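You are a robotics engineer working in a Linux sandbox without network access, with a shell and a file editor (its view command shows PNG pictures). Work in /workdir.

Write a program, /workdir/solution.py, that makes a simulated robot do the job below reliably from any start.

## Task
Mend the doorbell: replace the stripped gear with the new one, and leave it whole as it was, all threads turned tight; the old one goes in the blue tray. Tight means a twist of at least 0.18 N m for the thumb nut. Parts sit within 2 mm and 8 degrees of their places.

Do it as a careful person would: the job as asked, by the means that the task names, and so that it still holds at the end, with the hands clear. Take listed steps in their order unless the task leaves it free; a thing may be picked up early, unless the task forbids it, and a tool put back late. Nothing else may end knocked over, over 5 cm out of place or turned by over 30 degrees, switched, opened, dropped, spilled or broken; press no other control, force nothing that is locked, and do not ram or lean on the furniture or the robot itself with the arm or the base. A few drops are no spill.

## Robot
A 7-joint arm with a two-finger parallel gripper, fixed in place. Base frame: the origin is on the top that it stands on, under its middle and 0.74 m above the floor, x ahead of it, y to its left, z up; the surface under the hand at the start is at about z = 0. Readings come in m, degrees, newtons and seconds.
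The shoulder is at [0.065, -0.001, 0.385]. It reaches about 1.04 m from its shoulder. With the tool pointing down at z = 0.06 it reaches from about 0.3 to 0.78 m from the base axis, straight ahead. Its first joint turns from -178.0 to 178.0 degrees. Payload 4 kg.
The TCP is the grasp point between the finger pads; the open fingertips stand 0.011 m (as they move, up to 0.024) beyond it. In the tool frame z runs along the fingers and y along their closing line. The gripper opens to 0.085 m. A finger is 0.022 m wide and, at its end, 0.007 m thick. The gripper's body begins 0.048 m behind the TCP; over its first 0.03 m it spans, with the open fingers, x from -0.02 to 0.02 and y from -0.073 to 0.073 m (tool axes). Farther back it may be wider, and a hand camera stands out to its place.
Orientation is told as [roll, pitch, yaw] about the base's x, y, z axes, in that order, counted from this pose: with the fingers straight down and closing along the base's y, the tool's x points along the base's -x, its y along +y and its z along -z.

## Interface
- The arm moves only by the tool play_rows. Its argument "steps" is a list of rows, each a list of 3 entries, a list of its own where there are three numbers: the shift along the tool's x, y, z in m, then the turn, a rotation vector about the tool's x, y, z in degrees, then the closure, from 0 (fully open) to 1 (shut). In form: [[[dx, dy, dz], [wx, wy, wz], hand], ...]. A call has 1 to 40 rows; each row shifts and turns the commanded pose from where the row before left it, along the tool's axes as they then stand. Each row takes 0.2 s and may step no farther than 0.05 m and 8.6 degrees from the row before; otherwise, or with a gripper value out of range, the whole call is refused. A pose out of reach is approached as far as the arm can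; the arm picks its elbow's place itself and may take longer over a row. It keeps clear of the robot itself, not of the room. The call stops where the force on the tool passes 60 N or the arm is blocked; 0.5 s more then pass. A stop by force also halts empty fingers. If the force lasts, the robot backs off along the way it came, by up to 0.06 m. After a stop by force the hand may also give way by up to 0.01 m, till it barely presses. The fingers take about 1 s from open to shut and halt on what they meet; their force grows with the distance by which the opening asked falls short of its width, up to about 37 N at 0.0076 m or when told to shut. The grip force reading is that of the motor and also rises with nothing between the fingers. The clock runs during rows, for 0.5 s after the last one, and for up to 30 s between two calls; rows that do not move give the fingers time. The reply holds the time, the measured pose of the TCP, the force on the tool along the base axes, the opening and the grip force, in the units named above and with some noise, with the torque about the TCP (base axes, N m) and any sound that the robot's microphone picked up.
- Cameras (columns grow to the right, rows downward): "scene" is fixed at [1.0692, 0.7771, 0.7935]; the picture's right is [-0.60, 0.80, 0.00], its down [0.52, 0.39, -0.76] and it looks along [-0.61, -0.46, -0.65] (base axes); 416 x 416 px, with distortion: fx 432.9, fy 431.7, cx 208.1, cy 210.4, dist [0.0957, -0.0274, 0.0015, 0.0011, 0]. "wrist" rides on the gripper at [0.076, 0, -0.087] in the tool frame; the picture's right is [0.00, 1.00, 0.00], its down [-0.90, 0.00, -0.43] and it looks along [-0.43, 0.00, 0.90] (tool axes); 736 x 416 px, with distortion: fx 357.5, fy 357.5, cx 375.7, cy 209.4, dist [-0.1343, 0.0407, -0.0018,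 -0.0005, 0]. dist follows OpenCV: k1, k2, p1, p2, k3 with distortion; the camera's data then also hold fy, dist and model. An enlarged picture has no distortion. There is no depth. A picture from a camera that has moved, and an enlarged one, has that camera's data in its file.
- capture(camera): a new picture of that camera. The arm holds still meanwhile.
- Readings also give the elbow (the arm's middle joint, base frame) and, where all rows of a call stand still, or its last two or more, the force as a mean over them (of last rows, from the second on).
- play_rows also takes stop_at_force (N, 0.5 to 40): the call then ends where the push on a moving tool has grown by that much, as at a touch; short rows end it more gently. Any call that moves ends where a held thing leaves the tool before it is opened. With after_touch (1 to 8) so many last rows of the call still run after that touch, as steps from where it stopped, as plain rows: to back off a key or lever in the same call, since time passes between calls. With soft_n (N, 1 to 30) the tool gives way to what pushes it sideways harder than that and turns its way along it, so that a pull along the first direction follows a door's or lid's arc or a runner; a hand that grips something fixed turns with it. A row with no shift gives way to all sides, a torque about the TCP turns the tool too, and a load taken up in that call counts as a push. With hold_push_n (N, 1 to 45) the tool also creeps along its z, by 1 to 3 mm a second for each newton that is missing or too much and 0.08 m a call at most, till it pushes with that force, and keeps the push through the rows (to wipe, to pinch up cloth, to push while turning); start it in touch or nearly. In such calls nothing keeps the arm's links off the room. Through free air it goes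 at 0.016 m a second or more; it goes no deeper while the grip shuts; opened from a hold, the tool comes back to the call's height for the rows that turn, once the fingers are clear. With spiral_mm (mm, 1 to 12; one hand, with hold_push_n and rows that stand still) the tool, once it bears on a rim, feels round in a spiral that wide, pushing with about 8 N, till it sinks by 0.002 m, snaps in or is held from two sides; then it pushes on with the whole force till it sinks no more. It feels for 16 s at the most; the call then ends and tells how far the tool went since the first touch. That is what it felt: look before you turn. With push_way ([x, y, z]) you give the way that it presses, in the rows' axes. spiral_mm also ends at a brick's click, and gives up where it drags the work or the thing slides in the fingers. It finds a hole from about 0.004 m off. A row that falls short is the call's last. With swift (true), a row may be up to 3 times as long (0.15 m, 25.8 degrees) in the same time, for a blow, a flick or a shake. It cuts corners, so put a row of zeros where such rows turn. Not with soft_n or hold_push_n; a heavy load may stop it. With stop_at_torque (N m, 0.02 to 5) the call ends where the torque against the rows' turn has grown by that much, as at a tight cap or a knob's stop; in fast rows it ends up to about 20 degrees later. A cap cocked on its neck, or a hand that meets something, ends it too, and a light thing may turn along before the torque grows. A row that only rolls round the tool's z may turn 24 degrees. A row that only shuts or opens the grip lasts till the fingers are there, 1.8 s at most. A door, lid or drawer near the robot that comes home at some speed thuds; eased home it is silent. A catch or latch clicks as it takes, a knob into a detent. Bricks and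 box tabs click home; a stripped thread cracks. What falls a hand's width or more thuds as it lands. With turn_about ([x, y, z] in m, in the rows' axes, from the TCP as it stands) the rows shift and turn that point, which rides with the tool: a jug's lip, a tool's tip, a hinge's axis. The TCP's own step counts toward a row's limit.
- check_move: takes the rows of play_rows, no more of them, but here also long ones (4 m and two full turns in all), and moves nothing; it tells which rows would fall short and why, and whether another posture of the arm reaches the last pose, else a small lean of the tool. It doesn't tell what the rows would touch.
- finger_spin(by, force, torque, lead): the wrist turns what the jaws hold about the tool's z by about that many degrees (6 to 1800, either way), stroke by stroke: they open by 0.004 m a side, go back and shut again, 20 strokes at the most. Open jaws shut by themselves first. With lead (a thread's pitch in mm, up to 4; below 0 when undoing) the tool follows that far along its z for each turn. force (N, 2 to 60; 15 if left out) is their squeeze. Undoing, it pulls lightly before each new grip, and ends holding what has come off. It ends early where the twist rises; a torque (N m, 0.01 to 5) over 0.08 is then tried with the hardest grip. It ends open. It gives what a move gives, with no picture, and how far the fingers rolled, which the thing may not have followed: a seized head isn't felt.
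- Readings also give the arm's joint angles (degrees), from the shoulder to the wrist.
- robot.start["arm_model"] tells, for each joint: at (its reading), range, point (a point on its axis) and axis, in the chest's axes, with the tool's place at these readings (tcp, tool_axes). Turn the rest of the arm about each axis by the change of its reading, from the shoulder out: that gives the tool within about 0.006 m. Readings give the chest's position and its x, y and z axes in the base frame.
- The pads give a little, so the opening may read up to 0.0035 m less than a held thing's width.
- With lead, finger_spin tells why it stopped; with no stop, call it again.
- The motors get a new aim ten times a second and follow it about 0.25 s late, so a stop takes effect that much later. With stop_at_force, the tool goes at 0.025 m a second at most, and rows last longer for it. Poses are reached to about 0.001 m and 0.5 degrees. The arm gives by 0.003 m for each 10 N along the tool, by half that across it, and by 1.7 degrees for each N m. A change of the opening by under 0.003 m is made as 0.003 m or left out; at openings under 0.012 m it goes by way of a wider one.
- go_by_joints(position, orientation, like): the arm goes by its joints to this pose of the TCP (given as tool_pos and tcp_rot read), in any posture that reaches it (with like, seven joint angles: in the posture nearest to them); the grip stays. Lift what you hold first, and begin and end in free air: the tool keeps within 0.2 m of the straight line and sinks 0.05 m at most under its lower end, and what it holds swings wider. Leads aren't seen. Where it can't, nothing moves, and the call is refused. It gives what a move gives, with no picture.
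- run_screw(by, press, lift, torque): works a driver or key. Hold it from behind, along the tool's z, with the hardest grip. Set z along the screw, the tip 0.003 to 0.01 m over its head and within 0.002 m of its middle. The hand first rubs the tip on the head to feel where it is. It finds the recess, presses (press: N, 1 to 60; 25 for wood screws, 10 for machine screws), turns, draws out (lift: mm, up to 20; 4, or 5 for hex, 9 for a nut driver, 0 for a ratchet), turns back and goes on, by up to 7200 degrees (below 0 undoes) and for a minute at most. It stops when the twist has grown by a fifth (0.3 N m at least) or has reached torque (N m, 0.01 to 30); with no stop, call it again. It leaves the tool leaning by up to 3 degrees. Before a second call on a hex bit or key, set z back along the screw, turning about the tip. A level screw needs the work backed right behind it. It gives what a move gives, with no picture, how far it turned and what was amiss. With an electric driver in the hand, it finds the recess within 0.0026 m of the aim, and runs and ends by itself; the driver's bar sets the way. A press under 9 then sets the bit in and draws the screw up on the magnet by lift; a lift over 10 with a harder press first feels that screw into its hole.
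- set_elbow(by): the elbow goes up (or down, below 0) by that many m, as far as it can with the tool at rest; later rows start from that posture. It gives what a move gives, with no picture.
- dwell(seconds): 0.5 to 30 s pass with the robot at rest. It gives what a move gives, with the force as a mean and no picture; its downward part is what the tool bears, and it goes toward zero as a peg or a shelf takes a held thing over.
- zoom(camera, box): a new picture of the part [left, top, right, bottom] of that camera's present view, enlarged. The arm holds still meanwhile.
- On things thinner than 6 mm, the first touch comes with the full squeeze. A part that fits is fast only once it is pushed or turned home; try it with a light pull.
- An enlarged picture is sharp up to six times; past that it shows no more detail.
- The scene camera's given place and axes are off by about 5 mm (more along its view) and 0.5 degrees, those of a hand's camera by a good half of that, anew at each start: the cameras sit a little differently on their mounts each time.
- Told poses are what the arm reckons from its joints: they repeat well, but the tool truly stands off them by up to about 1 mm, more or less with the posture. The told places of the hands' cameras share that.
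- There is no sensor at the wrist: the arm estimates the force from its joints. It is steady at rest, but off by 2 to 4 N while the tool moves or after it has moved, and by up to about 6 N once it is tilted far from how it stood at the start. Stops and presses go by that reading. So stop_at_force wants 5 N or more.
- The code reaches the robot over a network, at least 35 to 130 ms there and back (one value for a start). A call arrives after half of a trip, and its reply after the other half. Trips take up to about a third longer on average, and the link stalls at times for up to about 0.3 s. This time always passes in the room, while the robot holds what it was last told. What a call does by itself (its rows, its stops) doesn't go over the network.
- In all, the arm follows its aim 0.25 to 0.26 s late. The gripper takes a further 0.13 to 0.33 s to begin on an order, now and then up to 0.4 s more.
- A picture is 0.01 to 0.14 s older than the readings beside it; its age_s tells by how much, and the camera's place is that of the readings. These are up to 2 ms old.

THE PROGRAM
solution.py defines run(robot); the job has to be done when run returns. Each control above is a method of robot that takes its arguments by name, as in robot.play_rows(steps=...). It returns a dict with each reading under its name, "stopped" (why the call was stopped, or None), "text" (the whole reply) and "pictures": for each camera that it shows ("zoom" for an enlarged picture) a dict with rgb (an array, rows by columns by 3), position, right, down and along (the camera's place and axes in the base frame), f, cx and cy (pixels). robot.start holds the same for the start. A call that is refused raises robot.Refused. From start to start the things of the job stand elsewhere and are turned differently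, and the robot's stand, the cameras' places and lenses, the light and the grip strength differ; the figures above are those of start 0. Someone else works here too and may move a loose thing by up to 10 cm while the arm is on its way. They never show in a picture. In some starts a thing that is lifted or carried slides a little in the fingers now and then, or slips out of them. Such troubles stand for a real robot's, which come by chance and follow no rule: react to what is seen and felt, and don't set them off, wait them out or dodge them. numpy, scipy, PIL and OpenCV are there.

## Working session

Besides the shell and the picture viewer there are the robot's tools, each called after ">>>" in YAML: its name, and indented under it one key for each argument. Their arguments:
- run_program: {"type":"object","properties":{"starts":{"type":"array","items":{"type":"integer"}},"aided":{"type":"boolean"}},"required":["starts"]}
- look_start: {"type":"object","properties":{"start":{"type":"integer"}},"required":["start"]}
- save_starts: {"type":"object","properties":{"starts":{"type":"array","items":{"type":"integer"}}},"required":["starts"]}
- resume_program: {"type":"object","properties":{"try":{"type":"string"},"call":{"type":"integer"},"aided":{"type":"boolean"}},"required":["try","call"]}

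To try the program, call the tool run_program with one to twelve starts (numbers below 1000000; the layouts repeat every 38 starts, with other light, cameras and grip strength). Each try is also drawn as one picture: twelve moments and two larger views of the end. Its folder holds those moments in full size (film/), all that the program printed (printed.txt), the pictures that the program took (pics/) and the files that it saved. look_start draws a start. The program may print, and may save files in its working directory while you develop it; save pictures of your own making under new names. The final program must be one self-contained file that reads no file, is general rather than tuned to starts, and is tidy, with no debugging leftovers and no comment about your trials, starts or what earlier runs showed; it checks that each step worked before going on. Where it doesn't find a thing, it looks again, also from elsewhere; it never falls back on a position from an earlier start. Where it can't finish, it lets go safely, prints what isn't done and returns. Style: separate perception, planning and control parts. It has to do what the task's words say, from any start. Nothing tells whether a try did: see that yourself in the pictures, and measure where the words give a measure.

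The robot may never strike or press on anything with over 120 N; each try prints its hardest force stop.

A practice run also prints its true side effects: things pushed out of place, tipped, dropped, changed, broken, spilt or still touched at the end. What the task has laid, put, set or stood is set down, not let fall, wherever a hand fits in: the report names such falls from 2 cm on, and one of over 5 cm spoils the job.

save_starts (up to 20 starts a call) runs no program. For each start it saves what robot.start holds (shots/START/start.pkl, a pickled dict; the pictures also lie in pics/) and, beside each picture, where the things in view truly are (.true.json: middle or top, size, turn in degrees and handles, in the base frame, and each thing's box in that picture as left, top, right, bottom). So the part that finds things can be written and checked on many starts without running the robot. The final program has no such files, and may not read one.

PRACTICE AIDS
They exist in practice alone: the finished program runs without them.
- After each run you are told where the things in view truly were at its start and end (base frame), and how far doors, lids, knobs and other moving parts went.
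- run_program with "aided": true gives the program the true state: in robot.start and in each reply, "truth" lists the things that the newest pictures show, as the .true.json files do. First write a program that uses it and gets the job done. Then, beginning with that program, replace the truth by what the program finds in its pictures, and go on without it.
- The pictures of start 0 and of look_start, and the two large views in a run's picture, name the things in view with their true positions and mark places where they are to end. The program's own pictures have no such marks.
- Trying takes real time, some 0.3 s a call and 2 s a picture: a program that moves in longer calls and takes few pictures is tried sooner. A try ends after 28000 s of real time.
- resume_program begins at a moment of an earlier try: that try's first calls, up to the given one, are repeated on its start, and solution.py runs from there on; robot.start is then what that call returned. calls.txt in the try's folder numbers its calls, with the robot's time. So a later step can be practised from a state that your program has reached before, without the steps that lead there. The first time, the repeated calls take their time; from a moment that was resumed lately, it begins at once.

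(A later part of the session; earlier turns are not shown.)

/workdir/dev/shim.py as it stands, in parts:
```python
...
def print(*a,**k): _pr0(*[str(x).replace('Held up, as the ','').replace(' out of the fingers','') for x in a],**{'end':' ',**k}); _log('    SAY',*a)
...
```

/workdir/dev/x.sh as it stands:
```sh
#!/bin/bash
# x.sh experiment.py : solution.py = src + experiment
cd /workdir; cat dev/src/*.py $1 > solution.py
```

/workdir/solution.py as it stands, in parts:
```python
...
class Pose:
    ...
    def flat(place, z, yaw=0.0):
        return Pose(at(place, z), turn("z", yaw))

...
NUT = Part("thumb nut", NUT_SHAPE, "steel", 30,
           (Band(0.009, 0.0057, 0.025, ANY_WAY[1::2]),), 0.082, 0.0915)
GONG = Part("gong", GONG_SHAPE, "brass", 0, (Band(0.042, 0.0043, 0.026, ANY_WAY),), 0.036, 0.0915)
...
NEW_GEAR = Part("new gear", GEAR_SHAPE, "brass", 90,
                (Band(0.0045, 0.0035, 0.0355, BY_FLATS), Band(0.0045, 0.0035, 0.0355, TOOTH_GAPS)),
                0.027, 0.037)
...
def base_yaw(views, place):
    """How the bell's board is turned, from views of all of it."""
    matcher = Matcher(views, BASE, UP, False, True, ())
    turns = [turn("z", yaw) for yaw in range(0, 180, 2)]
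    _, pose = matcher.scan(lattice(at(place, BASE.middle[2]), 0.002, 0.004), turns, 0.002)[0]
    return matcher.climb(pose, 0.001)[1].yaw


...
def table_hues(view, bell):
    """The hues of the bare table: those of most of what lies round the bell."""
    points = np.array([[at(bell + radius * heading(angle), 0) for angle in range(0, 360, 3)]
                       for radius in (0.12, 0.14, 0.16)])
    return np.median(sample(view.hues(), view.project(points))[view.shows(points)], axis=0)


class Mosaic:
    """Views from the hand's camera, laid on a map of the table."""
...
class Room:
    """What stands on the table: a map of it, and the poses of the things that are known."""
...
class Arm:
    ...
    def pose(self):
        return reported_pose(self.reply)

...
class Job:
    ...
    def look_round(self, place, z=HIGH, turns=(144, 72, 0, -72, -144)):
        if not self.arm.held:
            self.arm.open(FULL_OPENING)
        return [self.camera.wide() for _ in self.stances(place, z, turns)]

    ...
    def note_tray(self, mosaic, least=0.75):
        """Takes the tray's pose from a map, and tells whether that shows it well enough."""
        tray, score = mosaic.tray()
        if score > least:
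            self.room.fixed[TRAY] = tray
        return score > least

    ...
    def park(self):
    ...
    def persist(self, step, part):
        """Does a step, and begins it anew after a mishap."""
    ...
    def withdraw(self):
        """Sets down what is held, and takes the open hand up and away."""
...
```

```bash
cd /workdir; cat dev/src/40_control.py; sed -n 50,90p dev/src/30_planning.py
```

```text
# ---------------------------------------------------------------------------------------------
# Control
# ---------------------------------------------------------------------------------------------

FULL_OPENING = 0.085


def reported_pose(reply):
    R = Rotation.from_euler("xyz", reply["tcp_rot"], degrees=True).as_matrix()
    return Pose(np.array(reply["tool_pos"], float), R @ np.diag([-1.0, 1.0, -1.0]))


class Arm:
    """Moves to poses. The robot takes steps from its last aim, so that aim is kept track of."""

    def __init__(self, robot):
        self.robot = robot
        self.reply = robot.start
        self.aim = self.pose
        self.closure = 0.0
        self.held = None        # the part in the fingers
        self.hold = None        # its pose in the tool's frame
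        self.held_width = 0.0
        self.parted = None      # the pose in which a part last left them

    @property
    def pose(self):
        return reported_pose(self.reply)

    @property
    def width(self):
        return self.reply["gripper_width"]

    @property
    def carried(self):
        return self.pose @ self.hold

    @property
    def wound(self):
        """Whether tilting the tool has left the elbow far to one side, or the wrist turned over."""
        angles = self.reply["joint angles"]
        return tilt_of(self.aim) < 5 and (abs(angles[2]) > 62 or abs(angles[4]) > 100)

    def trust_readings(self, weight=1.0):
        pose = self.pose
        error = Rotation.from_matrix(self.aim.R.T @ pose.R).as_rotvec()
        self.aim = Pose(self.aim.p + weight * (pose.p - self.aim.p),
                        self.aim.R @ Rotation.from_rotvec(weight * error).as_matrix())

    def take(self, part, hold):
        self.held, self.hold, self.held_width = part, hold, self.width

    def lose(self):
        if self.held:
            self.held, self.parted = None, self.carried

    def check_load(self):
        gone = "left the tool" in (self.reply["stopped"] or "")
        if self.held and (gone or self.width < self.held_width - 0.004):
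            part = self.held
            self.lose()
            self.trust_readings()
            raise Mishap(f"the {part.name} slipped out of the fingers")

    def play(self, rows, **stops):
        """Runs the rows, and tells whether they were stopped."""
        for i in range(0, len(rows), 40):
            self.reply = self.robot.play_rows(steps=rows[i:i + 40], **stops)
            self.check_load()
            if self.reply["stopped"]:
                return True
        return False

    def rows_to(self, poses):
        rows = []
        for pose in poses:
            step = self.aim.inverse() @ pose
            twist = Rotation.from_matrix(step.R).as_rotvec(degrees=True)
            rows.append([step.p.tolist(), twist.tolist(), self.closure])
            self.aim = pose
        return rows

    def move(self, *goals):
        """Goes through free air by way of the goals."""
        poses, step = [self.aim], 0.02 if self.held else 0.045
        for goal in goals:
            if np.linalg.norm(goal.p - poses[-1].p) + np.abs(goal.R - poses[-1].R).max() > 1e-6:
                poses += path(poses[-1], goal, step, 8.2)
        if len(poses) == 1:
            return
        stopped = self.play(self.rows_to(poses[1:]))
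        off = np.linalg.norm(self.pose.p - self.aim.p)
        self.trust_readings(1.0 if stopped or off > 0.003 else 0.35)
        if stopped or off > 0.02:
            raise Mishap("the arm didn't get through")

    def unwind(self, place):
        """Goes by the joints to the plainest posture, with the tool upright and facing outward."""
        self.reply = self.robot.go_by_joints(
            position=place.tolist(), orientation=[0, 0, wrap(outward(place) + 180)],
            like=[outward(place), 20, 0, 90, 0, 70, 0])
        self.trust_readings()
        self.check_load()

    def settle(self, goal):
        """Goes to a goal that has to be met closely."""
        for _ in range(3):
            self.move(goal)
            if apart(self.pose.p, goal.p) < 0.0006:
                break

    def feel(self, way, goal, force, beyond=0.0):
        """Feels its way straight on till it is level with goal, or that far beyond it.

        Gives how far short of goal it ended. A touch that comes early is tried a second time.
        """
        for _ in range(2):
            end = self.aim.shifted(way * (way @ (goal.p - self.aim.p) + beyond))
            stopped = self.play(self.rows_to(path(self.aim, end, 0.004, 8)), stop_at_force=force)
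            short = way @ (goal.p - self.pose.p)
            if stopped:
                self.aim = self.aim.shifted(way * (way @ (self.pose.p - self.aim.p)))
            if not stopped or short < 0.002:
                break
        return short

    def roll(self, degrees):
        """Turns the tool about its own z."""
        count = math.ceil(abs(degrees) / 23)
        self.aim = Pose(self.aim.p, self.aim.R @ turn("z", degrees))
        if self.play([[[0, 0, 0], [0, 0, degrees / count], self.closure]] * count):
            self.trust_readings()

    def open(self, width):
        self.lose()
        if self.closure != 1 - width / FULL_OPENING:
            self.closure = 1 - width / FULL_OPENING
            self.play([[[0, 0, 0], [0, 0, 0], self.closure]])

    def shut(self, width):
        """Shuts the fingers, and tells whether they met something of this width."""
        self.closure = 1.0
        self.play([[[0, 0, 0], [0, 0, 0], self.closure]])
        return -0.0045 < self.width - width < 0.003

    def twist_home(self, torque, pitch):
        """Turns what lies between the fingers, and tells whether the twist rose to the torque."""
        self.reply = self.robot.finger_spin(by=60, force=60, torque=torque, lead=1000 * pitch)
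        self.trust_readings()
        self.closure = 1 - self.width / FULL_OPENING
        return "torque asked" in self.reply["text"]


class Camera:
    """The camera on the hand."""

    def __init__(self, arm):
        self.arm = arm
        self.mount = np.zeros(3)
        self.first = View(arm.robot.start["pictures"]["wrist"])
        self.first_pose = arm.pose

    def wide(self):
        reply = self.arm.robot.capture(camera="wrist")
        return View(reply["pictures"]["wrist"], self.mount, self.arm.width)

    def close(self, point, radius):
        """An enlarged view of what lies within radius of a point."""
        point = (self.first_pose @ self.arm.pose.inverse()).place(point)
        size = np.array(self.first.rgb.shape[1::-1])
        pixels = radius * self.first.focal[0] / np.linalg.norm(point - self.first.origin)
        half = size * np.clip(pixels / size[1], 1 / 12, 1 / 2)
        middle = np.clip(self.first.project(point), half, size - half)
        box = np.r_[middle - half, middle + half].tolist()
        return View(self.arm.robot.zoom(camera="wrist", box=box)["pictures"]["zoom"], self.mount)


def in_reach(tool, spare=0.0):
    """Whether the arm gets there with its elbow up."""
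    reach = wrist(tool) - SHOULDER
    stretch = np.linalg.norm(reach)
    if not LEAST_STRETCH + spare < stretch < FULL_STRETCH - spare:
        return False
    droop = math.acos((stretch ** 2 + FOREARM ** 2 - UPPER_ARM ** 2) / (2 * stretch * FOREARM))
    forearm = turn_about(unit(np.cross(UP, reach)), math.degrees(droop)) @ unit(reach)
    return (between(forearm, tool.R[:, 2]) < WRIST_BEND and apart(wrist(tool), SHOULDER) > 0.24
            and abs(wrist_turn(tool)) <= WRIST_TURN - tilt_of(tool) / 2)


def nearest_in_reach(place, z):
    """The place nearest to this one over which the upright tool can stand at height z."""
    far = math.sqrt((FULL_STRETCH - 0.02) ** 2 - (z + HAND_LENGTH - SHOULDER[2]) ** 2)
    return SHOULDER[:2] + np.clip(apart(place, SHOULDER), 0.32, far) * heading(outward(place))


def righted(tool):
    """The upright tool in this one's place, or as near to it as the arm reaches."""
    if in_reach(upright(tool)):
        return upright(tool)
    return tool_pose(nearest_in_reach(tool.p, tool.p[2]), tool.p[2], tool.yaw)


def path(a, b, step, angle):
    """Tool poses from after a up to b, at most a step and an angle apart.

    The turn about the vertical goes the way that keeps the wrist within its range.
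    """
    swing = wrist_turn(b) - wrist_turn(a) + wrap(outward(b.p) - outward(a.p))
    first = turn("z", -a.yaw) @ a.R
    bend = Rotation.from_matrix(first.T @ turn("z", -b.yaw) @ b.R).as_rotvec()
    turning = abs(swing) + math.degrees(np.linalg.norm(bend))
    count = max(1, math.ceil(max(np.linalg.norm(b.p - a.p) / step, turning / angle)))
    return [Pose(a.p + t * (b.p - a.p),
                 turn("z", a.yaw + t * swing) @ first @ Rotation.from_rotvec(t * bend).as_matrix())
            for t in np.arange(1, count + 1) / count]


def finger_points(opening):
```

```bash
cd /workdir; cat dev/src/20_perception.py; cat dev/shim.py
```

```text
# ---------------------------------------------------------------------------------------------
# Perception
# ---------------------------------------------------------------------------------------------

CELL = 0.003        # of a map of the table
SURE = 0.075        # the least score at which a fitted outline is taken for the part
FAIRLY_SURE = 0.06  # in each of several views


def sample(image, pixels):
    pixels = pixels.astype(np.float32)
    return cv2.remap(image, pixels[..., 0], pixels[..., 1], cv2.INTER_LINEAR)


class View:
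    """A picture with its camera; mount corrects the camera's place, along its own axes."""

    def __init__(self, picture, mount=(0, 0, 0), opening=None):
        self.rgb = np.asarray(picture["rgb"])
        self.axes = np.array([picture["right"], picture["down"], picture["along"]], float)
        self.origin = np.array(picture["position"], float) + np.array(mount) @ self.axes
        self.focal = np.array([picture["f"], picture.get("fy", picture["f"])], float)
        self.middle = np.array([picture["cx"], picture["cy"]], float)
        self.dist = picture.get("dist")
        self.opening = opening      # of the fingers, where they are in the picture
        self._edges = {}

    def slopes(self, points):
        local = (np.asarray(points) - self.origin) @ self.axes.T
        depth = np.maximum(local[..., 2], 1e-3)
        return local[..., 0] / depth, local[..., 1] / depth

    def project(self, points):
        x, y = self.slopes(points)
        if self.dist is not None:
            k1, k2, p1, p2, k3 = self.dist
            r2 = np.minimum(x * x + y * y, 2.5)
            gain = 1 + r2 * (k1 + r2 * (k2 + r2 * k3))
            x, y = (x * gain + 2 * p1 * x * y + p2 * (r2 + 2 * x * x),
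                    y * gain + p1 * (r2 + 2 * y * y) + 2 * p2 * x * y)
        return np.stack([x, y], -1) * self.focal + self.middle

    def shows(self, points):
        """Which points lie in the picture and clear of the fingers."""
        size = np.array(self.rgb.shape[1::-1])
        shown = (np.abs(self.project(points) - size / 2) < size / 2 - 2).all(-1)
        if self.opening is not None:
            x, y = self.slopes(points)
            shown &= (y < 0.04) | (np.abs(x) < 4 * (self.opening - 0.02))
        return shown

    def hues(self):
        """Warmth, yellow against purple, and brightness, each as a log ratio."""
        smooth = cv2.GaussianBlur(self.rgb.astype(np.float32), (0, 0), 1.0)
        red, green, blue = cv2.split(np.log(smooth + 4))
        return np.dstack([red - blue, green - (red + blue) / 2, (red + green + blue) / 3])

    def edges(self, blur):
        """The strength of edges, times the cosine and sine of twice their normal's angle."""
        blur = round(1.25 ** round(math.log(max(blur, 1), 1.25)), 1)
        if blur not in self._edges:
            image = cv2.GaussianBlur(np.log(self.rgb.astype(np.float32) + 25), (0, 0), blur)
            gx = cv2.Sobel(image, cv2.CV_32F, 1, 0) * (blur / 8)
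            gy = cv2.Sobel(image, cv2.CV_32F, 0, 1) * (blur / 8)
            xx, yy, xy = (gx * gx).sum(2), (gy * gy).sum(2), (gx * gy).sum(2)
            field = np.dstack([xx - yy, 2 * xy]) / ((xx + yy + 1e-4) ** 0.75)[..., None]
            self._edges[blur] = field - cv2.GaussianBlur(field, (0, 0), 4 * blur)
        return self._edges[blur]

    def outline(self, shape, middle, R):
        return shape.outline((self.origin - middle) @ R + shape.middle)

    def support(self, shape, places, R, step):
        """How well the picture bears out the shape, turned by R, with its middle at each place."""
        middle = places.mean(0)
        rows = self.outline(shape, middle, R)
        rows = rows[::max(1, round(len(rows) * step / 0.2))]
        points = middle + (rows[:, :3] - shape.middle) @ R.T
        pixels, onward = self.project([points, points + 1e-4 * rows[:, 3:] @ R.T])
        angle = 2 * np.arctan2(onward[:, 0] - pixels[:, 0], pixels[:, 1] - onward[:, 1])
        depths = (places - self.origin) @ self.axes[2]
        centres = self.project(places)
        layout = np.vstack([(pixels - self.project(middle)).ravel(), np.tile(np.eye(2), len(rows))])
        spots = np.float32(np.c_[depths.mean() / depths, centres]) @ np.float32(layout)
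        blur = 0.6 * max(step, 0.00025) * self.focal[0] / depths.mean()
        field = cv2.remap(self.edges(blur), spots.reshape(len(places), -1, 2), None, cv2.INTER_LINEAR)
        normals = np.float32(np.c_[np.cos(angle), np.sin(angle)])
        return field.reshape(len(places), -1) @ normals.ravel() / len(rows)


def steps(span, step):
    count = math.ceil(span / step - 1e-6)
    return np.arange(-count, count + 1) * step


def lattice(middle, step, shift, upward=UP, rise=0.0):
    """Places round middle: a step apart to the side, and a step times upward apart in height."""
    sideways = np.stack(np.meshgrid(steps(shift, step), steps(shift, step), [0]), -1)
    heights = steps(rise / upward[2], step)[:, None] * upward
    return middle + (sideways.reshape(-1, 1, 3) + heights).reshape(-1, 3)


@dataclass(frozen=True)
class Matcher:
    """Lays a shape on the edges of some views. Its poses are those of the shape's middle.

    The shape is free to shift sideways, and may be free to rise along a way, to spin about its
    own z, and to tilt about hinges, which are ways in the base frame.
    """
    views: list
    shape: Shape
    upward: np.ndarray
    rises: bool
    spins: bool
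    hinges: tuple

    def angle(self, step):
        """The turn that moves the shape's edges by about a step."""
        return math.degrees(step / self.shape.lever)

    def scan(self, places, turns, step, each=1):
        """Scores with their poses, best first, with so many for each of the turns."""
        found = []
        for R in turns:
            scores = np.mean([view.support(self.shape, places, R, step) for view in self.views], 0)
            found += [(float(scores[i]), Pose(places[i], R)) for i in np.argsort(-scores)[:each]]
        return ranked(found)

    def distinct(self, found, step, most):
        poses = []
        for _, pose in found:
            if not any(np.linalg.norm(pose.p - other.p) < 2.5 * step
                       and np.abs(pose.R - other.R).max() * self.shape.lever < 2.5 * step
                       for other in poses):
                poses.append(pose)
            if len(poses) == most:
                break
        return poses

    def climb(self, pose, step):
        """Moves a pose uphill by a few steps; gives its new score and the new pose."""
        def look(pose, axis, angles):
            rise = 2 * step * self.upward[2] * self.rises
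            turns = [turn_about(axis, angle) @ pose.R for angle in angles]
            return self.scan(lattice(pose.p, step, 2 * step, self.upward, rise), turns, step)[0]

        angles = steps(2, 1) * self.angle(step)
        for _ in range(2 if self.hinges else 1):
            for hinge in self.hinges:
                _, pose = look(pose, hinge, angles)
            score, pose = look(pose, pose.R[:, 2], angles if self.spins else [0])
        return score, pose

    def aligned(self, pose, step):
        """The matcher with each camera shifted a little, so that all views agree on the pose."""
        places = lattice(pose.p, step, 0.003)
        views = [copy.copy(view) for view in self.views]
        for view in views:
            best = places[view.support(self.shape, places, pose.R, step).argmax()]
            view.origin = view.origin + pose.p - best
        return replace(self, views=views)

    def weighed(self, found):
        """The scores, raised for those poses that account for more edges, best first."""
        def weight(pose):
            return sum(len(view.outline(self.shape, pose.p, pose.R)) for view in self.views) ** 0.5

        return ranked((score * weight(pose), pose) for score, pose in found)

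    def foot(self, pose):
        return Pose(pose.place(-self.shape.middle), pose.R)


def ranked(found):
    return sorted(found, key=lambda entry: -entry[0])


def best(fits):
    return max(fits, key=lambda entry: entry[1])


def fit(view, shape, guess, shift, spin=0.0, rise=0.0, tilt=0.0, hinges=()):
    """The pose near guess at which the shape lies best on the picture's edges, and its score.

    It may lie off by shift to the side, by rise in height, by spin about its own z, and by tilt
    about each of the hinges.
    """
    middle = guess.place(shape.middle)
    ray = middle - view.origin
    matcher = Matcher([view], shape, 4 * ray / ray[2], rise > 0, spin > 0, tuple(hinges))
    step = min(0.0015, max(0.0007, shift / 16))
    turns = [guess.R @ turn("z", angle) for angle in steps(spin, matcher.angle(step))]
    for hinge in hinges:
        turns = [turn_about(hinge, angle) @ R
                 for angle in steps(tilt, 2 * matcher.angle(step)) for R in turns]
    found = matcher.scan(lattice(middle, step, shift, matcher.upward, rise), turns, step, 8)
    for most in (9, 3, 1, 1):
        poses = matcher.distinct(found, step, most)
        step /= 2
        found = ranked(matcher.climb(pose, step) for pose in poses)
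    score, pose = found[0]
    return matcher.foot(pose), score


def attitudes(part, angle):
    """Turns that cover, so far apart, the ways in which a part may lie; a list for each lean."""
    leans = np.linspace(0, 180, 2 * round(90 / angle) + 1)
    rolls = {STRIKER: np.arange(0, 180, angle), PINION: (0, 22.5, 45, 67.5)}.get(part, (0,))
    if part.shape is GEAR_SHAPE:
        leans, rolls = leans[leans < 91], (0, 7.5, 15)
    if part is STRIKER:
        leans = leans[np.abs(leans - 90) > 45]
    return [[turn_about(at(heading(way), 0), lean) @ turn("z", roll) for roll in rolls
             for way in np.linspace(0, 360, max(1, round(360 * heading(lean)[1] / angle)), False)]
            for lean in leans]


def locate(views, part, point):
    """The pose of a part that lies in any way at a point or over it, and its worst view's score."""
    step, angle = (0.002, 10) if part.radius > 0.03 else (0.0015, 15)
    matcher = Matcher(views, part.shape, 1.5 * UP, True, part.symmetry > 0, tuple(np.eye(3)))
    places = lattice(point + 0.013 * UP, step, 8 * step, matcher.upward, 0.017)
    seeds = [seed for turns in attitudes(part, angle)
             for seed in matcher.distinct(matcher.scan(places, turns, step, 4), step, 4)]
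    seeds = matcher.weighed(matcher.climb(seed, step / 2) for seed in seeds)

    def polish(pose):
        for fine in (0.0008, 0.0005, 0.0003, 0.0002):
            score, pose = matcher.aligned(pose, fine).climb(pose, fine)
        return score, pose

    _, pose = matcher.weighed(map(polish, matcher.distinct(seeds, step, 10)))[0]
    if part.symmetry == 90:     # the teeth repeat sooner than the whole, and the ends are much alike
        flips = (0, 180) if part is PINION else (180 * (pose.lean > 90),)
        turns = [turn("x", flip) @ turn("z", 7.5 * i) for flip in flips for i in range(12)]
        _, pose = matcher.weighed(polish(Pose(pose.p, pose.R @ R)) for R in turns)[0]
    scores = [view.support(part.shape, pose.p[None], pose.R, 0.0002)[0]
              for view in matcher.aligned(pose, 0.0002).views]
    return matcher.foot(pose), min(scores)


def base_yaw(views, place):
    """How the bell's board is turned, from views of all of it."""
    matcher = Matcher(views, BASE, UP, False, True, ())
    turns = [turn("z", yaw) for yaw in range(0, 180, 2)]
    _, pose = matcher.scan(lattice(at(place, BASE.middle[2]), 0.002, 0.004), turns, 0.002)[0]
    return matcher.climb(pose, 0.001)[1].yaw


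def solve_mount(views, poses, z):
    """From one thing at height z seen from all sides: its place, the mount's error, the misfit."""
    def misfit(x):
        return np.ravel([pose.p + x[2:] @ view.axes - at(x, z) for view, pose in zip(views, poses)])

    solution = least_squares(misfit, np.r_[poses[0].p[:2], 0, 0, 0])
    return solution.x[:2], solution.x[2:], float(np.abs(solution.fun).max())


def share(mask, inner, outer):
    """For each cell of a map, the mean of mask over the ring between these radii around it."""
    count = int(outer / CELL)
    distance = np.hypot(*np.mgrid[-count:count + 1, -count:count + 1]) * CELL
    kernel = ((distance >= inner) & (distance <= outer)).astype(np.float32)
    return cv2.filter2D(mask.astype(np.float32), -1, kernel / kernel.sum(),
                        borderType=cv2.BORDER_CONSTANT)


class Grid:
    """The cells of a square map."""

    def __init__(self, centre, half):
        self.line = steps(half, CELL)
        self.centre = np.array(centre[:2], float)
        self.xy = np.stack(np.meshgrid(self.line, self.line), -1) + self.centre

    def plane(self, z):
        return np.dstack([self.xy, np.full(self.xy.shape[:2], z)])

    def distance(self, place):
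        return np.linalg.norm(self.xy - place[:2], axis=-1)

    def read(self, values, points):
        index = np.rint((points[..., :2] - self.xy[0, 0]) / CELL).astype(int)
        index = np.clip(index, 0, len(self.line) - 1)
        return values[index[..., 1], index[..., 0]]

    def peaks(self, score, least, spacing, most=3):
        score, found = score.copy(), []
        while len(found) < most and score.max() > least:
            found.append(self.xy[np.unravel_index(score.argmax(), score.shape)])
            score[self.distance(found[-1]) < spacing] = -1
        return found


def spot_bell(view):
    """The likely places of the bell in a wide view, best first: a brass disc on brown wood."""
    grid = Grid((0, 0), 0.9)
    warm, yellow, _ = cv2.split(view.hues())
    common = np.percentile(yellow, 75)
    masks = (yellow > common + 0.08, (yellow < common - 0.04) & (warm > np.percentile(warm, 75)))
    brass, brown = (sample(mask.astype(np.float32), view.project(grid.plane(z)))
                    * view.shows(grid.plane(z)) for mask, z in zip(masks, (0.05, 0.02)))
    score = share(brass, 0, 0.05) - share(brass, 0.07, 0.11)
    score *= np.sqrt(np.maximum(share(brown, 0.06, 0.10), 0) + 0.02)
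    return grid.peaks(score * (grid.distance((0, 0)) < 0.85), 0.25, 0.1)


COLOURS = {     # by hues taken relative to those of the table
    "table": lambda warm, yellow, bright: (np.abs(warm) < 0.17) & (np.abs(yellow) < 0.04)
    & (bright > -0.8) & (bright < 0.45),
    "paper": lambda warm, yellow, bright: (warm < -0.2) & (warm > -0.6) & (yellow > -0.08)
    & (bright > -0.25),
    "steel": lambda warm, yellow, bright: (warm < -0.14) & (warm > -0.65) & (bright > -0.42),
    "brass": lambda warm, yellow, bright: yellow > 0.06,
    "brown": lambda warm, yellow, bright: (warm > 0.03) & (np.abs(yellow) < 0.06) & (bright < -0.6),
    "red": lambda warm, yellow, bright: (yellow < -0.25) & (warm > 0.2),
    "blue": lambda warm, yellow, bright: warm < -0.58,
}


def table_hues(view, bell):
    """The hues of the bare table: those of most of what lies round the bell."""
    points = np.array([[at(bell + radius * heading(angle), 0) for angle in range(0, 360, 3)]
                       for radius in (0.12, 0.14, 0.16)])
    return np.median(sample(view.hues(), view.project(points))[view.shows(points)], axis=0)


class Mosaic:
    """Views from the hand's camera, laid on a map of the table."""

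    def __init__(self, views, wood, centre, half):
        self.views = views
        self.grid = Grid(centre, half)
        self.hues = []
        for view in views:
            hues = view.hues() - wood
            table = COLOURS["table"](hues[..., 0], hues[..., 1], 0)
            if table.any():
                hues[..., 2] -= np.median(hues[..., 2][table])
            self.hues.append(hues)

    def seen(self, z=0.0):
        return np.any([view.shows(self.grid.plane(z)) for view in self.views], axis=0)

    def coloured(self, colour, z=0.0):
        """For each cell at this height, the share of its views in which it has this colour."""
        points = self.grid.plane(z)
        hits, looks = np.zeros((2, *points.shape[:2]), np.float32)
        for view, hues in zip(self.views, self.hues):
            shown = view.shows(points)
            mask = COLOURS[colour](*cv2.split(hues)).astype(np.float32)
            hits += sample(mask, view.project(points)) * shown
            looks += shown
        return hits / np.maximum(looks, 1)

    def spot(self, part, z, allowed):
        """The likely places of a part with its middle at height z, best first."""
        mask = self.coloured(part.colour, z) * allowed
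        core = min(part.radius, 0.018) if part is not GONG else part.radius
        score = share(mask, 0, core) - share(mask, part.radius + 0.008, part.radius + 0.02)
        return self.grid.peaks(score, 0.2, part.radius + 0.015, 4)

    def best_box(self, maps, half, yaws):
        """The pose and score of the best match; maps(x, y) gives pairs of a map and its mask."""
        line = steps(half, CELL)
        cells = np.stack(np.meshgrid(line, line), -1)
        best, pose = -math.inf, None
        for yaw in yaws:
            score = sum(cv2.filter2D(values, -1, mask / mask.sum(), borderType=cv2.BORDER_CONSTANT)
                        for values, mask in maps(cells @ heading(yaw), cells @ heading(yaw + 90)))
            if score.max() > best:
                best = float(score.max())
                pose = Pose.flat(self.grid.xy.reshape(-1, 2)[score.argmax()], 0, yaw)
        return pose, best

    def tray(self):
        """The tray's likeliest pose, and a score that is 1 where all of it is seen."""
        z = 0.8 * TRAY_RIM
        blue = (2 * self.coloured("blue", z) - 1) * self.seen(z)

        def maps(x, y):
            beyond = np.maximum(np.abs(x) - TRAY_SIZE[0] / 2, np.abs(y) - TRAY_SIZE[1] / 2)
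            return (blue, beyond < 0), (-np.maximum(blue, 0), (beyond > 0) & (beyond < 0.015))

        return self.best_box(maps, 0.11, range(0, 180, 3))

    def leaflet(self):
        """The middle of the leaflet's front edge, with y pointing back; None where there's none."""
        table = self.coloured("table")
        sheet = cv2.morphologyEx(self.coloured("paper"), cv2.MORPH_CLOSE, np.ones((15, 15))) - table
        half = SHEET_WIDTH / 2

        def maps(x, y):
            behind = (np.abs(x) < half) & (y > 0) & (y < 0.05)
            before = (np.abs(x) < half) & (y > -0.03) & (y < 0)
            ends = (np.abs(np.abs(x) - half) < 0.03) & (y > 0.002) & (y < 0.014)
            return (sheet, behind), (table, before), (table, ends & ~behind), (-table, ends & behind)

        pose, score = self.best_box(maps, half + 0.05, range(0, 360, 2))
        return pose if score > 1.5 else None




# ---- development shim (not part of the final program)
import pickle as _pk, time as _tm, traceback as _tb
_LOG=open('log.txt','w'); _N=[0]; _LAST={}
_pr0=print
def _log(*a): _pr0(*a,file=_LOG,flush=True)
_KN={'stopped','text','time','tool_pos','tcp_rot','ft_force','ft_torque','gripper_width','grasp_force','joint angles','elbow','chest position','chest axes','pictures','truth','mean force',"joints allow a turn about the tool's z of",'arm_model'}
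_SEEN={}; _FIRST={}
def _truth(r):
    for t in r.get('truth') or []:
        if 'yaw' not in t or 'tilt' not in t or 'foot_top_z' not in t or t['name'] in('scrap','maple block','walnut strip'): continue
        k=(tuple(t['centre']),t['yaw'],t['tilt'],t['foot_top_z'][0]); _LAST[t['name']]=t; _FIRST.setdefault(t['name'],t)
        if _SEEN.get(t['name'])!=k: _SEEN[t['name']]=k; _log('        TRUE',t['name'],*k)
class _Proxy:
    def __init__(s,r): s._r=r; s.start=r.start; s.Refused=r.Refused; _truth(r.start)
    def __getattr__(s,name):
        f=getattr(s._r,name)
        def g(**kw):
            r=f(**kw); _N[0]+=1
            import sys; fr=sys._getframe(1); st=[]
            while fr and fr.f_code.co_name not in('run','_run'): st.append(fr.f_code.co_name); fr=fr.f_back
            k={a:(len(b) if a=='steps' else b) for a,b in kw.items() if a!='box'}
            if name in('zoom','capture'): _log(_N[0],name,'/'.join(st[::-1][-4:]))
            else: _log(_N[0],'/'.join(x for x in st[::-1][-5:] if x!='play'),*[f'{a[:12]}={b}' for a,b in k.items()],'t',r['time'],r['tool_pos'],r['tcp_rot'],'F',r['ft_force'],'Tz',r['ft_torque'][2],'w',r['gripper_width'],'j3',round(r['joint angles'][2]),'j7',round(r['joint angles'][6]),('STOP '+r['stopped'][:200]) if r['stopped'] else '',{a:r[a] for a in r if a not in _KN and not a.startswith('stopped')} or '')
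            _truth(r); return r
        return g
_fit0=fit; _loc0=locate
def _note(kind,view,shape,pose,score,t0,extra=''):
    part=[p for p in (NUT,GONG,STRIKER,PINION,NEW_GEAR) if p.shape is shape][0]; nm=part.name.split()[-1]
    ts=[t for n,t in _LAST.items() if nm in n]; e=''; c=part.middle(pose)
    if ts:
        t=min(ts,key=lambda t:apart(t['centre'],c)); e=f"ERR {np.round((c-t['centre'])*1e3,1)} yaw {wrap(pose.yaw-t['yaw'],part.symmetry or 1):.1f} truetilt {t['tilt']}"
    _log(f'    {kind} {nm} {np.round(pose.p,4)} yaw {pose.yaw:.1f} lean {pose.lean:.1f} score {score:.3f} {extra} cpu {_tm.process_time()-t0:.1f}',e)
    im=view.rgb[:,:,::-1].copy(); rows=shape.outline((view.origin-pose.p)@pose.R)
    for u,v in view.project(pose.place(rows[:,:3])): cv2.circle(im,(int(round(u)),int(round(v))),1,(0,255,0),-1)
    cv2.putText(im,f'{_N[0]} {nm} {score:.3f}',(5,20),0,0.7,(0,255,255),2); cv2.imwrite(f'fit_{_N[0]:03d}.jpg',im)
def fit(view,shape,guess,*a,**k):
    t0=_tm.process_time(); pose,score=_fit0(view,shape,guess,*a,**k); _note('FIT',view,shape,pose,score,t0,f'd {np.round((pose.p-guess.p)*1e3,1)}'); return pose,score
def locate(views,part,middle):
    t0=_tm.process_time(); pose,score=_loc0(views,part,middle); _note('LOC',views[-1],part.shape,pose,score,t0,f'from {np.round(middle,3)}')
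    _pk.dump(dict(views=[{k:v for k,v in vars(v).items() if k!='_edges'} for v in views],name=part.name,middle=middle+0.022*UP,truth=dict(_LAST)),open(f'loc_{_N[0]:03d}.pkl','wb')); return pose,score
_pg0=plan_grasp
def plan_grasp(room,part,pose,*a):
    t0=_tm.process_time(); g=_pg0(room,part,pose,*a)
    if g: tl=g.tool(pose); _log(f'    GRASP {part.name} lean {pose.lean:.0f} w {g.width} grip {g.grip} plain {g.plain} tilt {tilt_of(tl):.0f} rest {np.round(resting_tilt(part,g.hold))} wt {wrist_turn(tl):.0f} cpu {_tm.process_time()-t0:.1f}')
    else: _log('    GRASP none',part.name)
    return g
def print(*a,**k): _pr0(*[str(x).replace('Held up, as the ','').replace(' out of the fingers','') for x in a],**{'end':' ',**k}); _log('    SAY',*a)
_run=run
def run(robot):
    try: _run(_Proxy(robot))
    except Exception: _log(_tb.format_exc()); _pr0(_tb.format_exc()[-600:])
    _pk.dump((_FIRST,_LAST),open('truth.pkl','wb'))
```

```bash
cd /workdir; cat dev/x8.py | head -40; sed -n 110,125p runs/039_start178/calls.txt; grep -n "^11[5-9] \|^12[0-9] " runs/039_start178/log.txt | cut -c1-220
```

```text
def run(robot):
    job=Job(robot); arm=job.arm; job.survey(); part=NEW_GEAR
    _sh=Arm.shut
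    def shut(s,w):
        z=low_corner(s.pose)[2]; ok=_sh(s,w); print(f'c{z*1e3:.1f}/{low_corner(s.pose)[2]*1e3:.1f} F{s.reply["ft_force"][2]:.0f} w{s.width*1e3:.1f}',end=' '); return ok
    Arm.shut=shut
    for err,more in ((0,0),(0.0025,0),(-0.0025,0),(0,1),(0.002,1),(-0.002,1)):
        global FULL_STRETCH
        FULL_STRETCH=0.708-0.045*more
        try: pose,grasp=job.find(part)
        except Failure as f: print('nofind'); break
        p2=pose.shifted(at(err*heading(outward(pose.p)),0)); t=grasp.tool(p2)
        print(f'[t{tilt_of(t):.0f} e{err*1e3:.0f}',end=' ')
        try: ok=job.pick(part,p2,grasp)
        except Mishap as m: ok='slip'
        print(ok,end='] ')
        if arm.held:
            arm.feel(-UP,t,6,0.008); arm.open(0.05); job.room.parts[part]=pose
        job.rise()
110 223.5 s zoom
111 224.3 s play_rows
112 226.5 s play_rows
113 227.9 s play_rows
114 228.0 s zoom
115 232.3 s play_rows
116 234.7 s play_rows
117 236.1 s play_rows
118 237.7 s play_rows
119 239.1 s play_rows
120 241.3 s play_rows
121 242.9 s play_rows
122 247.1 s play_rows
123 247.2 s capture
124 249.8 s play_rows
125 249.9 s capture
160:115 <genexpr>/pick_up/pick/feel steps=18 stop_at_forc=12 t 232.3 [0.6016, -0.164, 0.1658] [-0.2, 0.0, 164.3] F [-0.7, -1.4, -5.0] Tz -0.11 w 0.0255 j3 -27 j7 -17  
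162:116 set_down/travel/_move/move steps=6 t 234.7 [0.5216, -0.2026, 0.1659] [-0.2, 0.1, 164.3] F [-0.3, -0.3, -3.3] Tz 0.03 w 0.0255 j3 -28 j7 -14  
165:117 lay_aside/park/set_down/travel/_move steps=1 t 236.1 [0.5216, -0.2029, 0.1658] [-0.1, 0.0, 164.3] F [0.6, -1.0, -0.7] Tz 0.09 w 0.0451 j3 -28 j7 -14  
168:118 lay_aside/park/set_down/travel/_move steps=1 t 237.7 [0.5216, -0.2028, 0.1657] [-0.1, 0.0, 164.3] F [0.6, -0.9, -0.7] Tz 0.09 w 0.0 j3 -28 j7 -14  
171:119 persist/recover/let_go/open steps=1 t 239.1 [0.5216, -0.2028, 0.1657] [-0.1, 0.0, 164.3] F [0.5, -0.9, -0.6] Tz 0.09 w 0.03 j3 -28 j7 -14  
172:120 persist/recover/feel steps=8 stop_at_forc=20 t 241.3 [0.5216, -0.2027, 0.1956] [-0.1, 0.1, 164.3] F [-0.9, -0.2, -2.5] Tz -0.04 w 0.03 j3 -29 j7 -12  
173:121 guesses/search/look_round/open steps=1 t 242.9 [0.5216, -0.2026, 0.1955] [-0.1, 0.0, 164.3] F [-0.9, -0.3, -2.5] Tz -0.04 w 0.0847 j3 -29 j7 -12  
174:122 stances/travel/_move/move steps=18 t 247.1 [0.5218, -0.2028, 0.1703] [0.1, -0.1, -59.9] F [-0.1, 0.4, -1.0] Tz 0.23 w 0.0847 j3 -60 j7 102  
175:123 capture guesses/search/look_round/wide
179:124 stances/travel/_move/move steps=10 t 249.8 [0.5214, -0.2033, 0.1701] [0.0, 0.0, -132.3] F [-0.2, -0.7, -0.8] Tz 0.02 w 0.0847 j3 -44 j7 39  
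180:125 capture guesses/search/look_round/wide
181:126 stances/travel/_move/move steps=9 t 252.3 [0.5217, -0.2031, 0.1702] [0.1, -0.2, 156.1] F [-0.5, -1.1, -0.6] Tz -0.08 w 0.0847 j3 -26 j7 -20  
182:127 capture guesses/search/look_round/wide
183:128 stances/travel/_move/move steps=10 t 255.0 [0.5217, -0.2027, 0.1703] [0.1, 0.0, 83.9] F [-0.6, -0.4, -1.3] Tz -0.04 w 0.0847 j3 -7 j7 -78  
184:129 capture guesses/search/look_round/wide
```

```bash
cd /workdir; cat > dev/x9.py <<'EOF'

class _R:
    def __init__(s,r):
        s._r=r; s.Refused=r.Refused; s.start=r.capture(camera='wrist')
    def __getattr__(s,n): return getattr(s._r,n)
def run(robot):
    robot=_R(robot); job=Job(robot); arm=job.arm
    here=arm.pose.p
    cases=[((0.601,-0.163),{NEW_GEAR:(0.527,-0.327),NUT:(0.666,-0.315)}),((0.566,0.014),{}),((0.53,-0.021),{})]
    bell,others=cases[CASE]
    bell=np.array(bell)
    views=job.look_round(bell)
    job.wood=np.median([table_hues(v,bell) for v in views],axis=0)
    ov=Mosaic(views,job.wood,bell,0.45)
    job.room=Room(Pose.flat(bell,0,base_yaw(views,bell)),ov)
    job.note_tray(ov,0.3)
    room=job.room
    del room.parts[GONG]; del room.parts[NUT]
    for p,xy in others.items(): room.parts[p]=Pose.flat(xy,0)
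    job.grips[GONG.shape]=0; job.seats[GONG.shape]=Pose.flat(bell,0.036)
    try:
        job.persist(job.fetch,GONG); print('fetched'); job.park()
    except Failure as f: print('FAIL',f)
    job.withdraw()
EOF
sed 's/CASE/0/' dev/x9.py > /tmp/x.py; dev/x.sh /tmp/x.py; cat dev/shim.py >> solution.py; ls runs | tail -3
```

```text
039_start175
039_start176
039_start178
```

>>> resume_program:
  try: "039_start178"
  call: 120
  aided: true

```text
start 178: the program ran to its end; ended at 241 s after 1 calls; force stops 0; side effects: none; picture: runs/040_start178/film.png
truly, at the start (base frame, m): new gear middle [0.736, -0.221, 0.004], turned -14.0 degrees; brass gong middle [0.601, -0.163, 0.059], turned 135.0 degrees; thumb nut middle [0.601, -0.163, 0.094], turned 135.0 degrees; scrap top [0.424, -0.014, 0.004], turned 131.0 degrees; maple block middle [0.262, 0.254, 0.01], turned -135.0 degrees; blue tray middle [0.424, -0.014, 0.013], turned 131.0 degrees; maple block middle [0.211, 0.305, 0.01], turned -134.0 degrees; walnut strip middle [0.158, 0.139, 0.01], turned -135.0 degrees
truly, at the end (base frame, m): new gear middle [0.527, -0.327, 0.004], turned 16.0 degrees; steel pinion middle [0.601, -0.163, 0.039], turned 136.0 degrees; red striker middle [0.6, -0.163, 0.05], turned -134.0 degrees; brass gong middle [0.581, -0.315, 0.023], turned -58.0 degrees; thumb nut middle [0.666, -0.315, 0.012], turned -133.0 degrees; stripped gear middle [0.621, -0.183, 0.031], turned 135.0 degrees; scrap top [0.424, -0.014, 0.004], turned 131.0 degrees; leaflet middle [0.364, -0.389, 0.133], turned 133.0 degrees; blue tray middle [0.424, -0.014, 0.013], turned 131.0 degrees
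^^^
  File "solution.py", line 1829, in run
    robot=_R(robot); job=Job(robot); arm=job.arm
                         ~~~^^^^^^^
  File "solution.py", line 1324, in __init__
    self.arm = Arm(robot)
               ~~~^^^^^^^
  File "solution.py", line 1144, in __init__
    self.aim = self.pose
               ^^^^^^^^^
  File "solution.py", line 1153, in pose
    return reported_pose(self.reply)
  File "solution.py", line 1134, in reported_pose
    R = Rotation.from_euler("xyz", reply["tcp_rot"], degrees=True).as_matrix()
                                   ~~~~~^^^^^^^^^^^
KeyError: 'tcp_rot'
```

```bash
cd /workdir; sed -i "s/s.start=r.capture(camera='wrist')/s.start={**r.start,'pictures':r.capture(camera='wrist')['pictures']}/" dev/x9.py; sed 's/CASE/0/' dev/x9.py > /tmp/x.py; dev/x.sh /tmp/x.py; cat dev/shim.py >> solution.py
```

```text
(no output)
```

>>> resume_program:
  try: "039_start178"
  call: 120
  aided: true

```text
start 178: the program ran to its end; ended at 445 s after 89 calls; force stops 0; side effects: none; picture: runs/041_start178/film.png
truly, at the start (base frame, m): new gear middle [0.736, -0.221, 0.004], turned -14.0 degrees; brass gong middle [0.601, -0.163, 0.059], turned 135.0 degrees; thumb nut middle [0.601, -0.163, 0.094], turned 135.0 degrees; scrap top [0.424, -0.014, 0.004], turned 131.0 degrees; maple block middle [0.262, 0.254, 0.01], turned -135.0 degrees; blue tray middle [0.424, -0.014, 0.013], turned 131.0 degrees; maple block middle [0.211, 0.305, 0.01], turned -134.0 degrees; walnut strip middle [0.158, 0.139, 0.01], turned -135.0 degrees
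truly, at the end (base frame, m): new gear middle [0.551, -0.345, 0.004], turned 31.0 degrees; steel pinion middle [0.601, -0.163, 0.039], turned 136.0 degrees; red striker middle [0.6, -0.163, 0.05], turned -134.0 degrees; brass gong middle [0.524, -0.331, 0.023], turned 48.0 degrees; thumb nut middle [0.666, -0.315, 0.012], turned -133.0 degrees; stripped gear middle [0.621, -0.183, 0.031], turned 135.0 degrees; scrap top [0.424, -0.014, 0.004], turned 131.0 degrees; leaflet middle [0.363, -0.389, 0.133], turned 133.0 degrees; blue tray middle [0.424, -0.014, 0.013], turned 131.0 degrees
FAIL there is no free place for the gong
```

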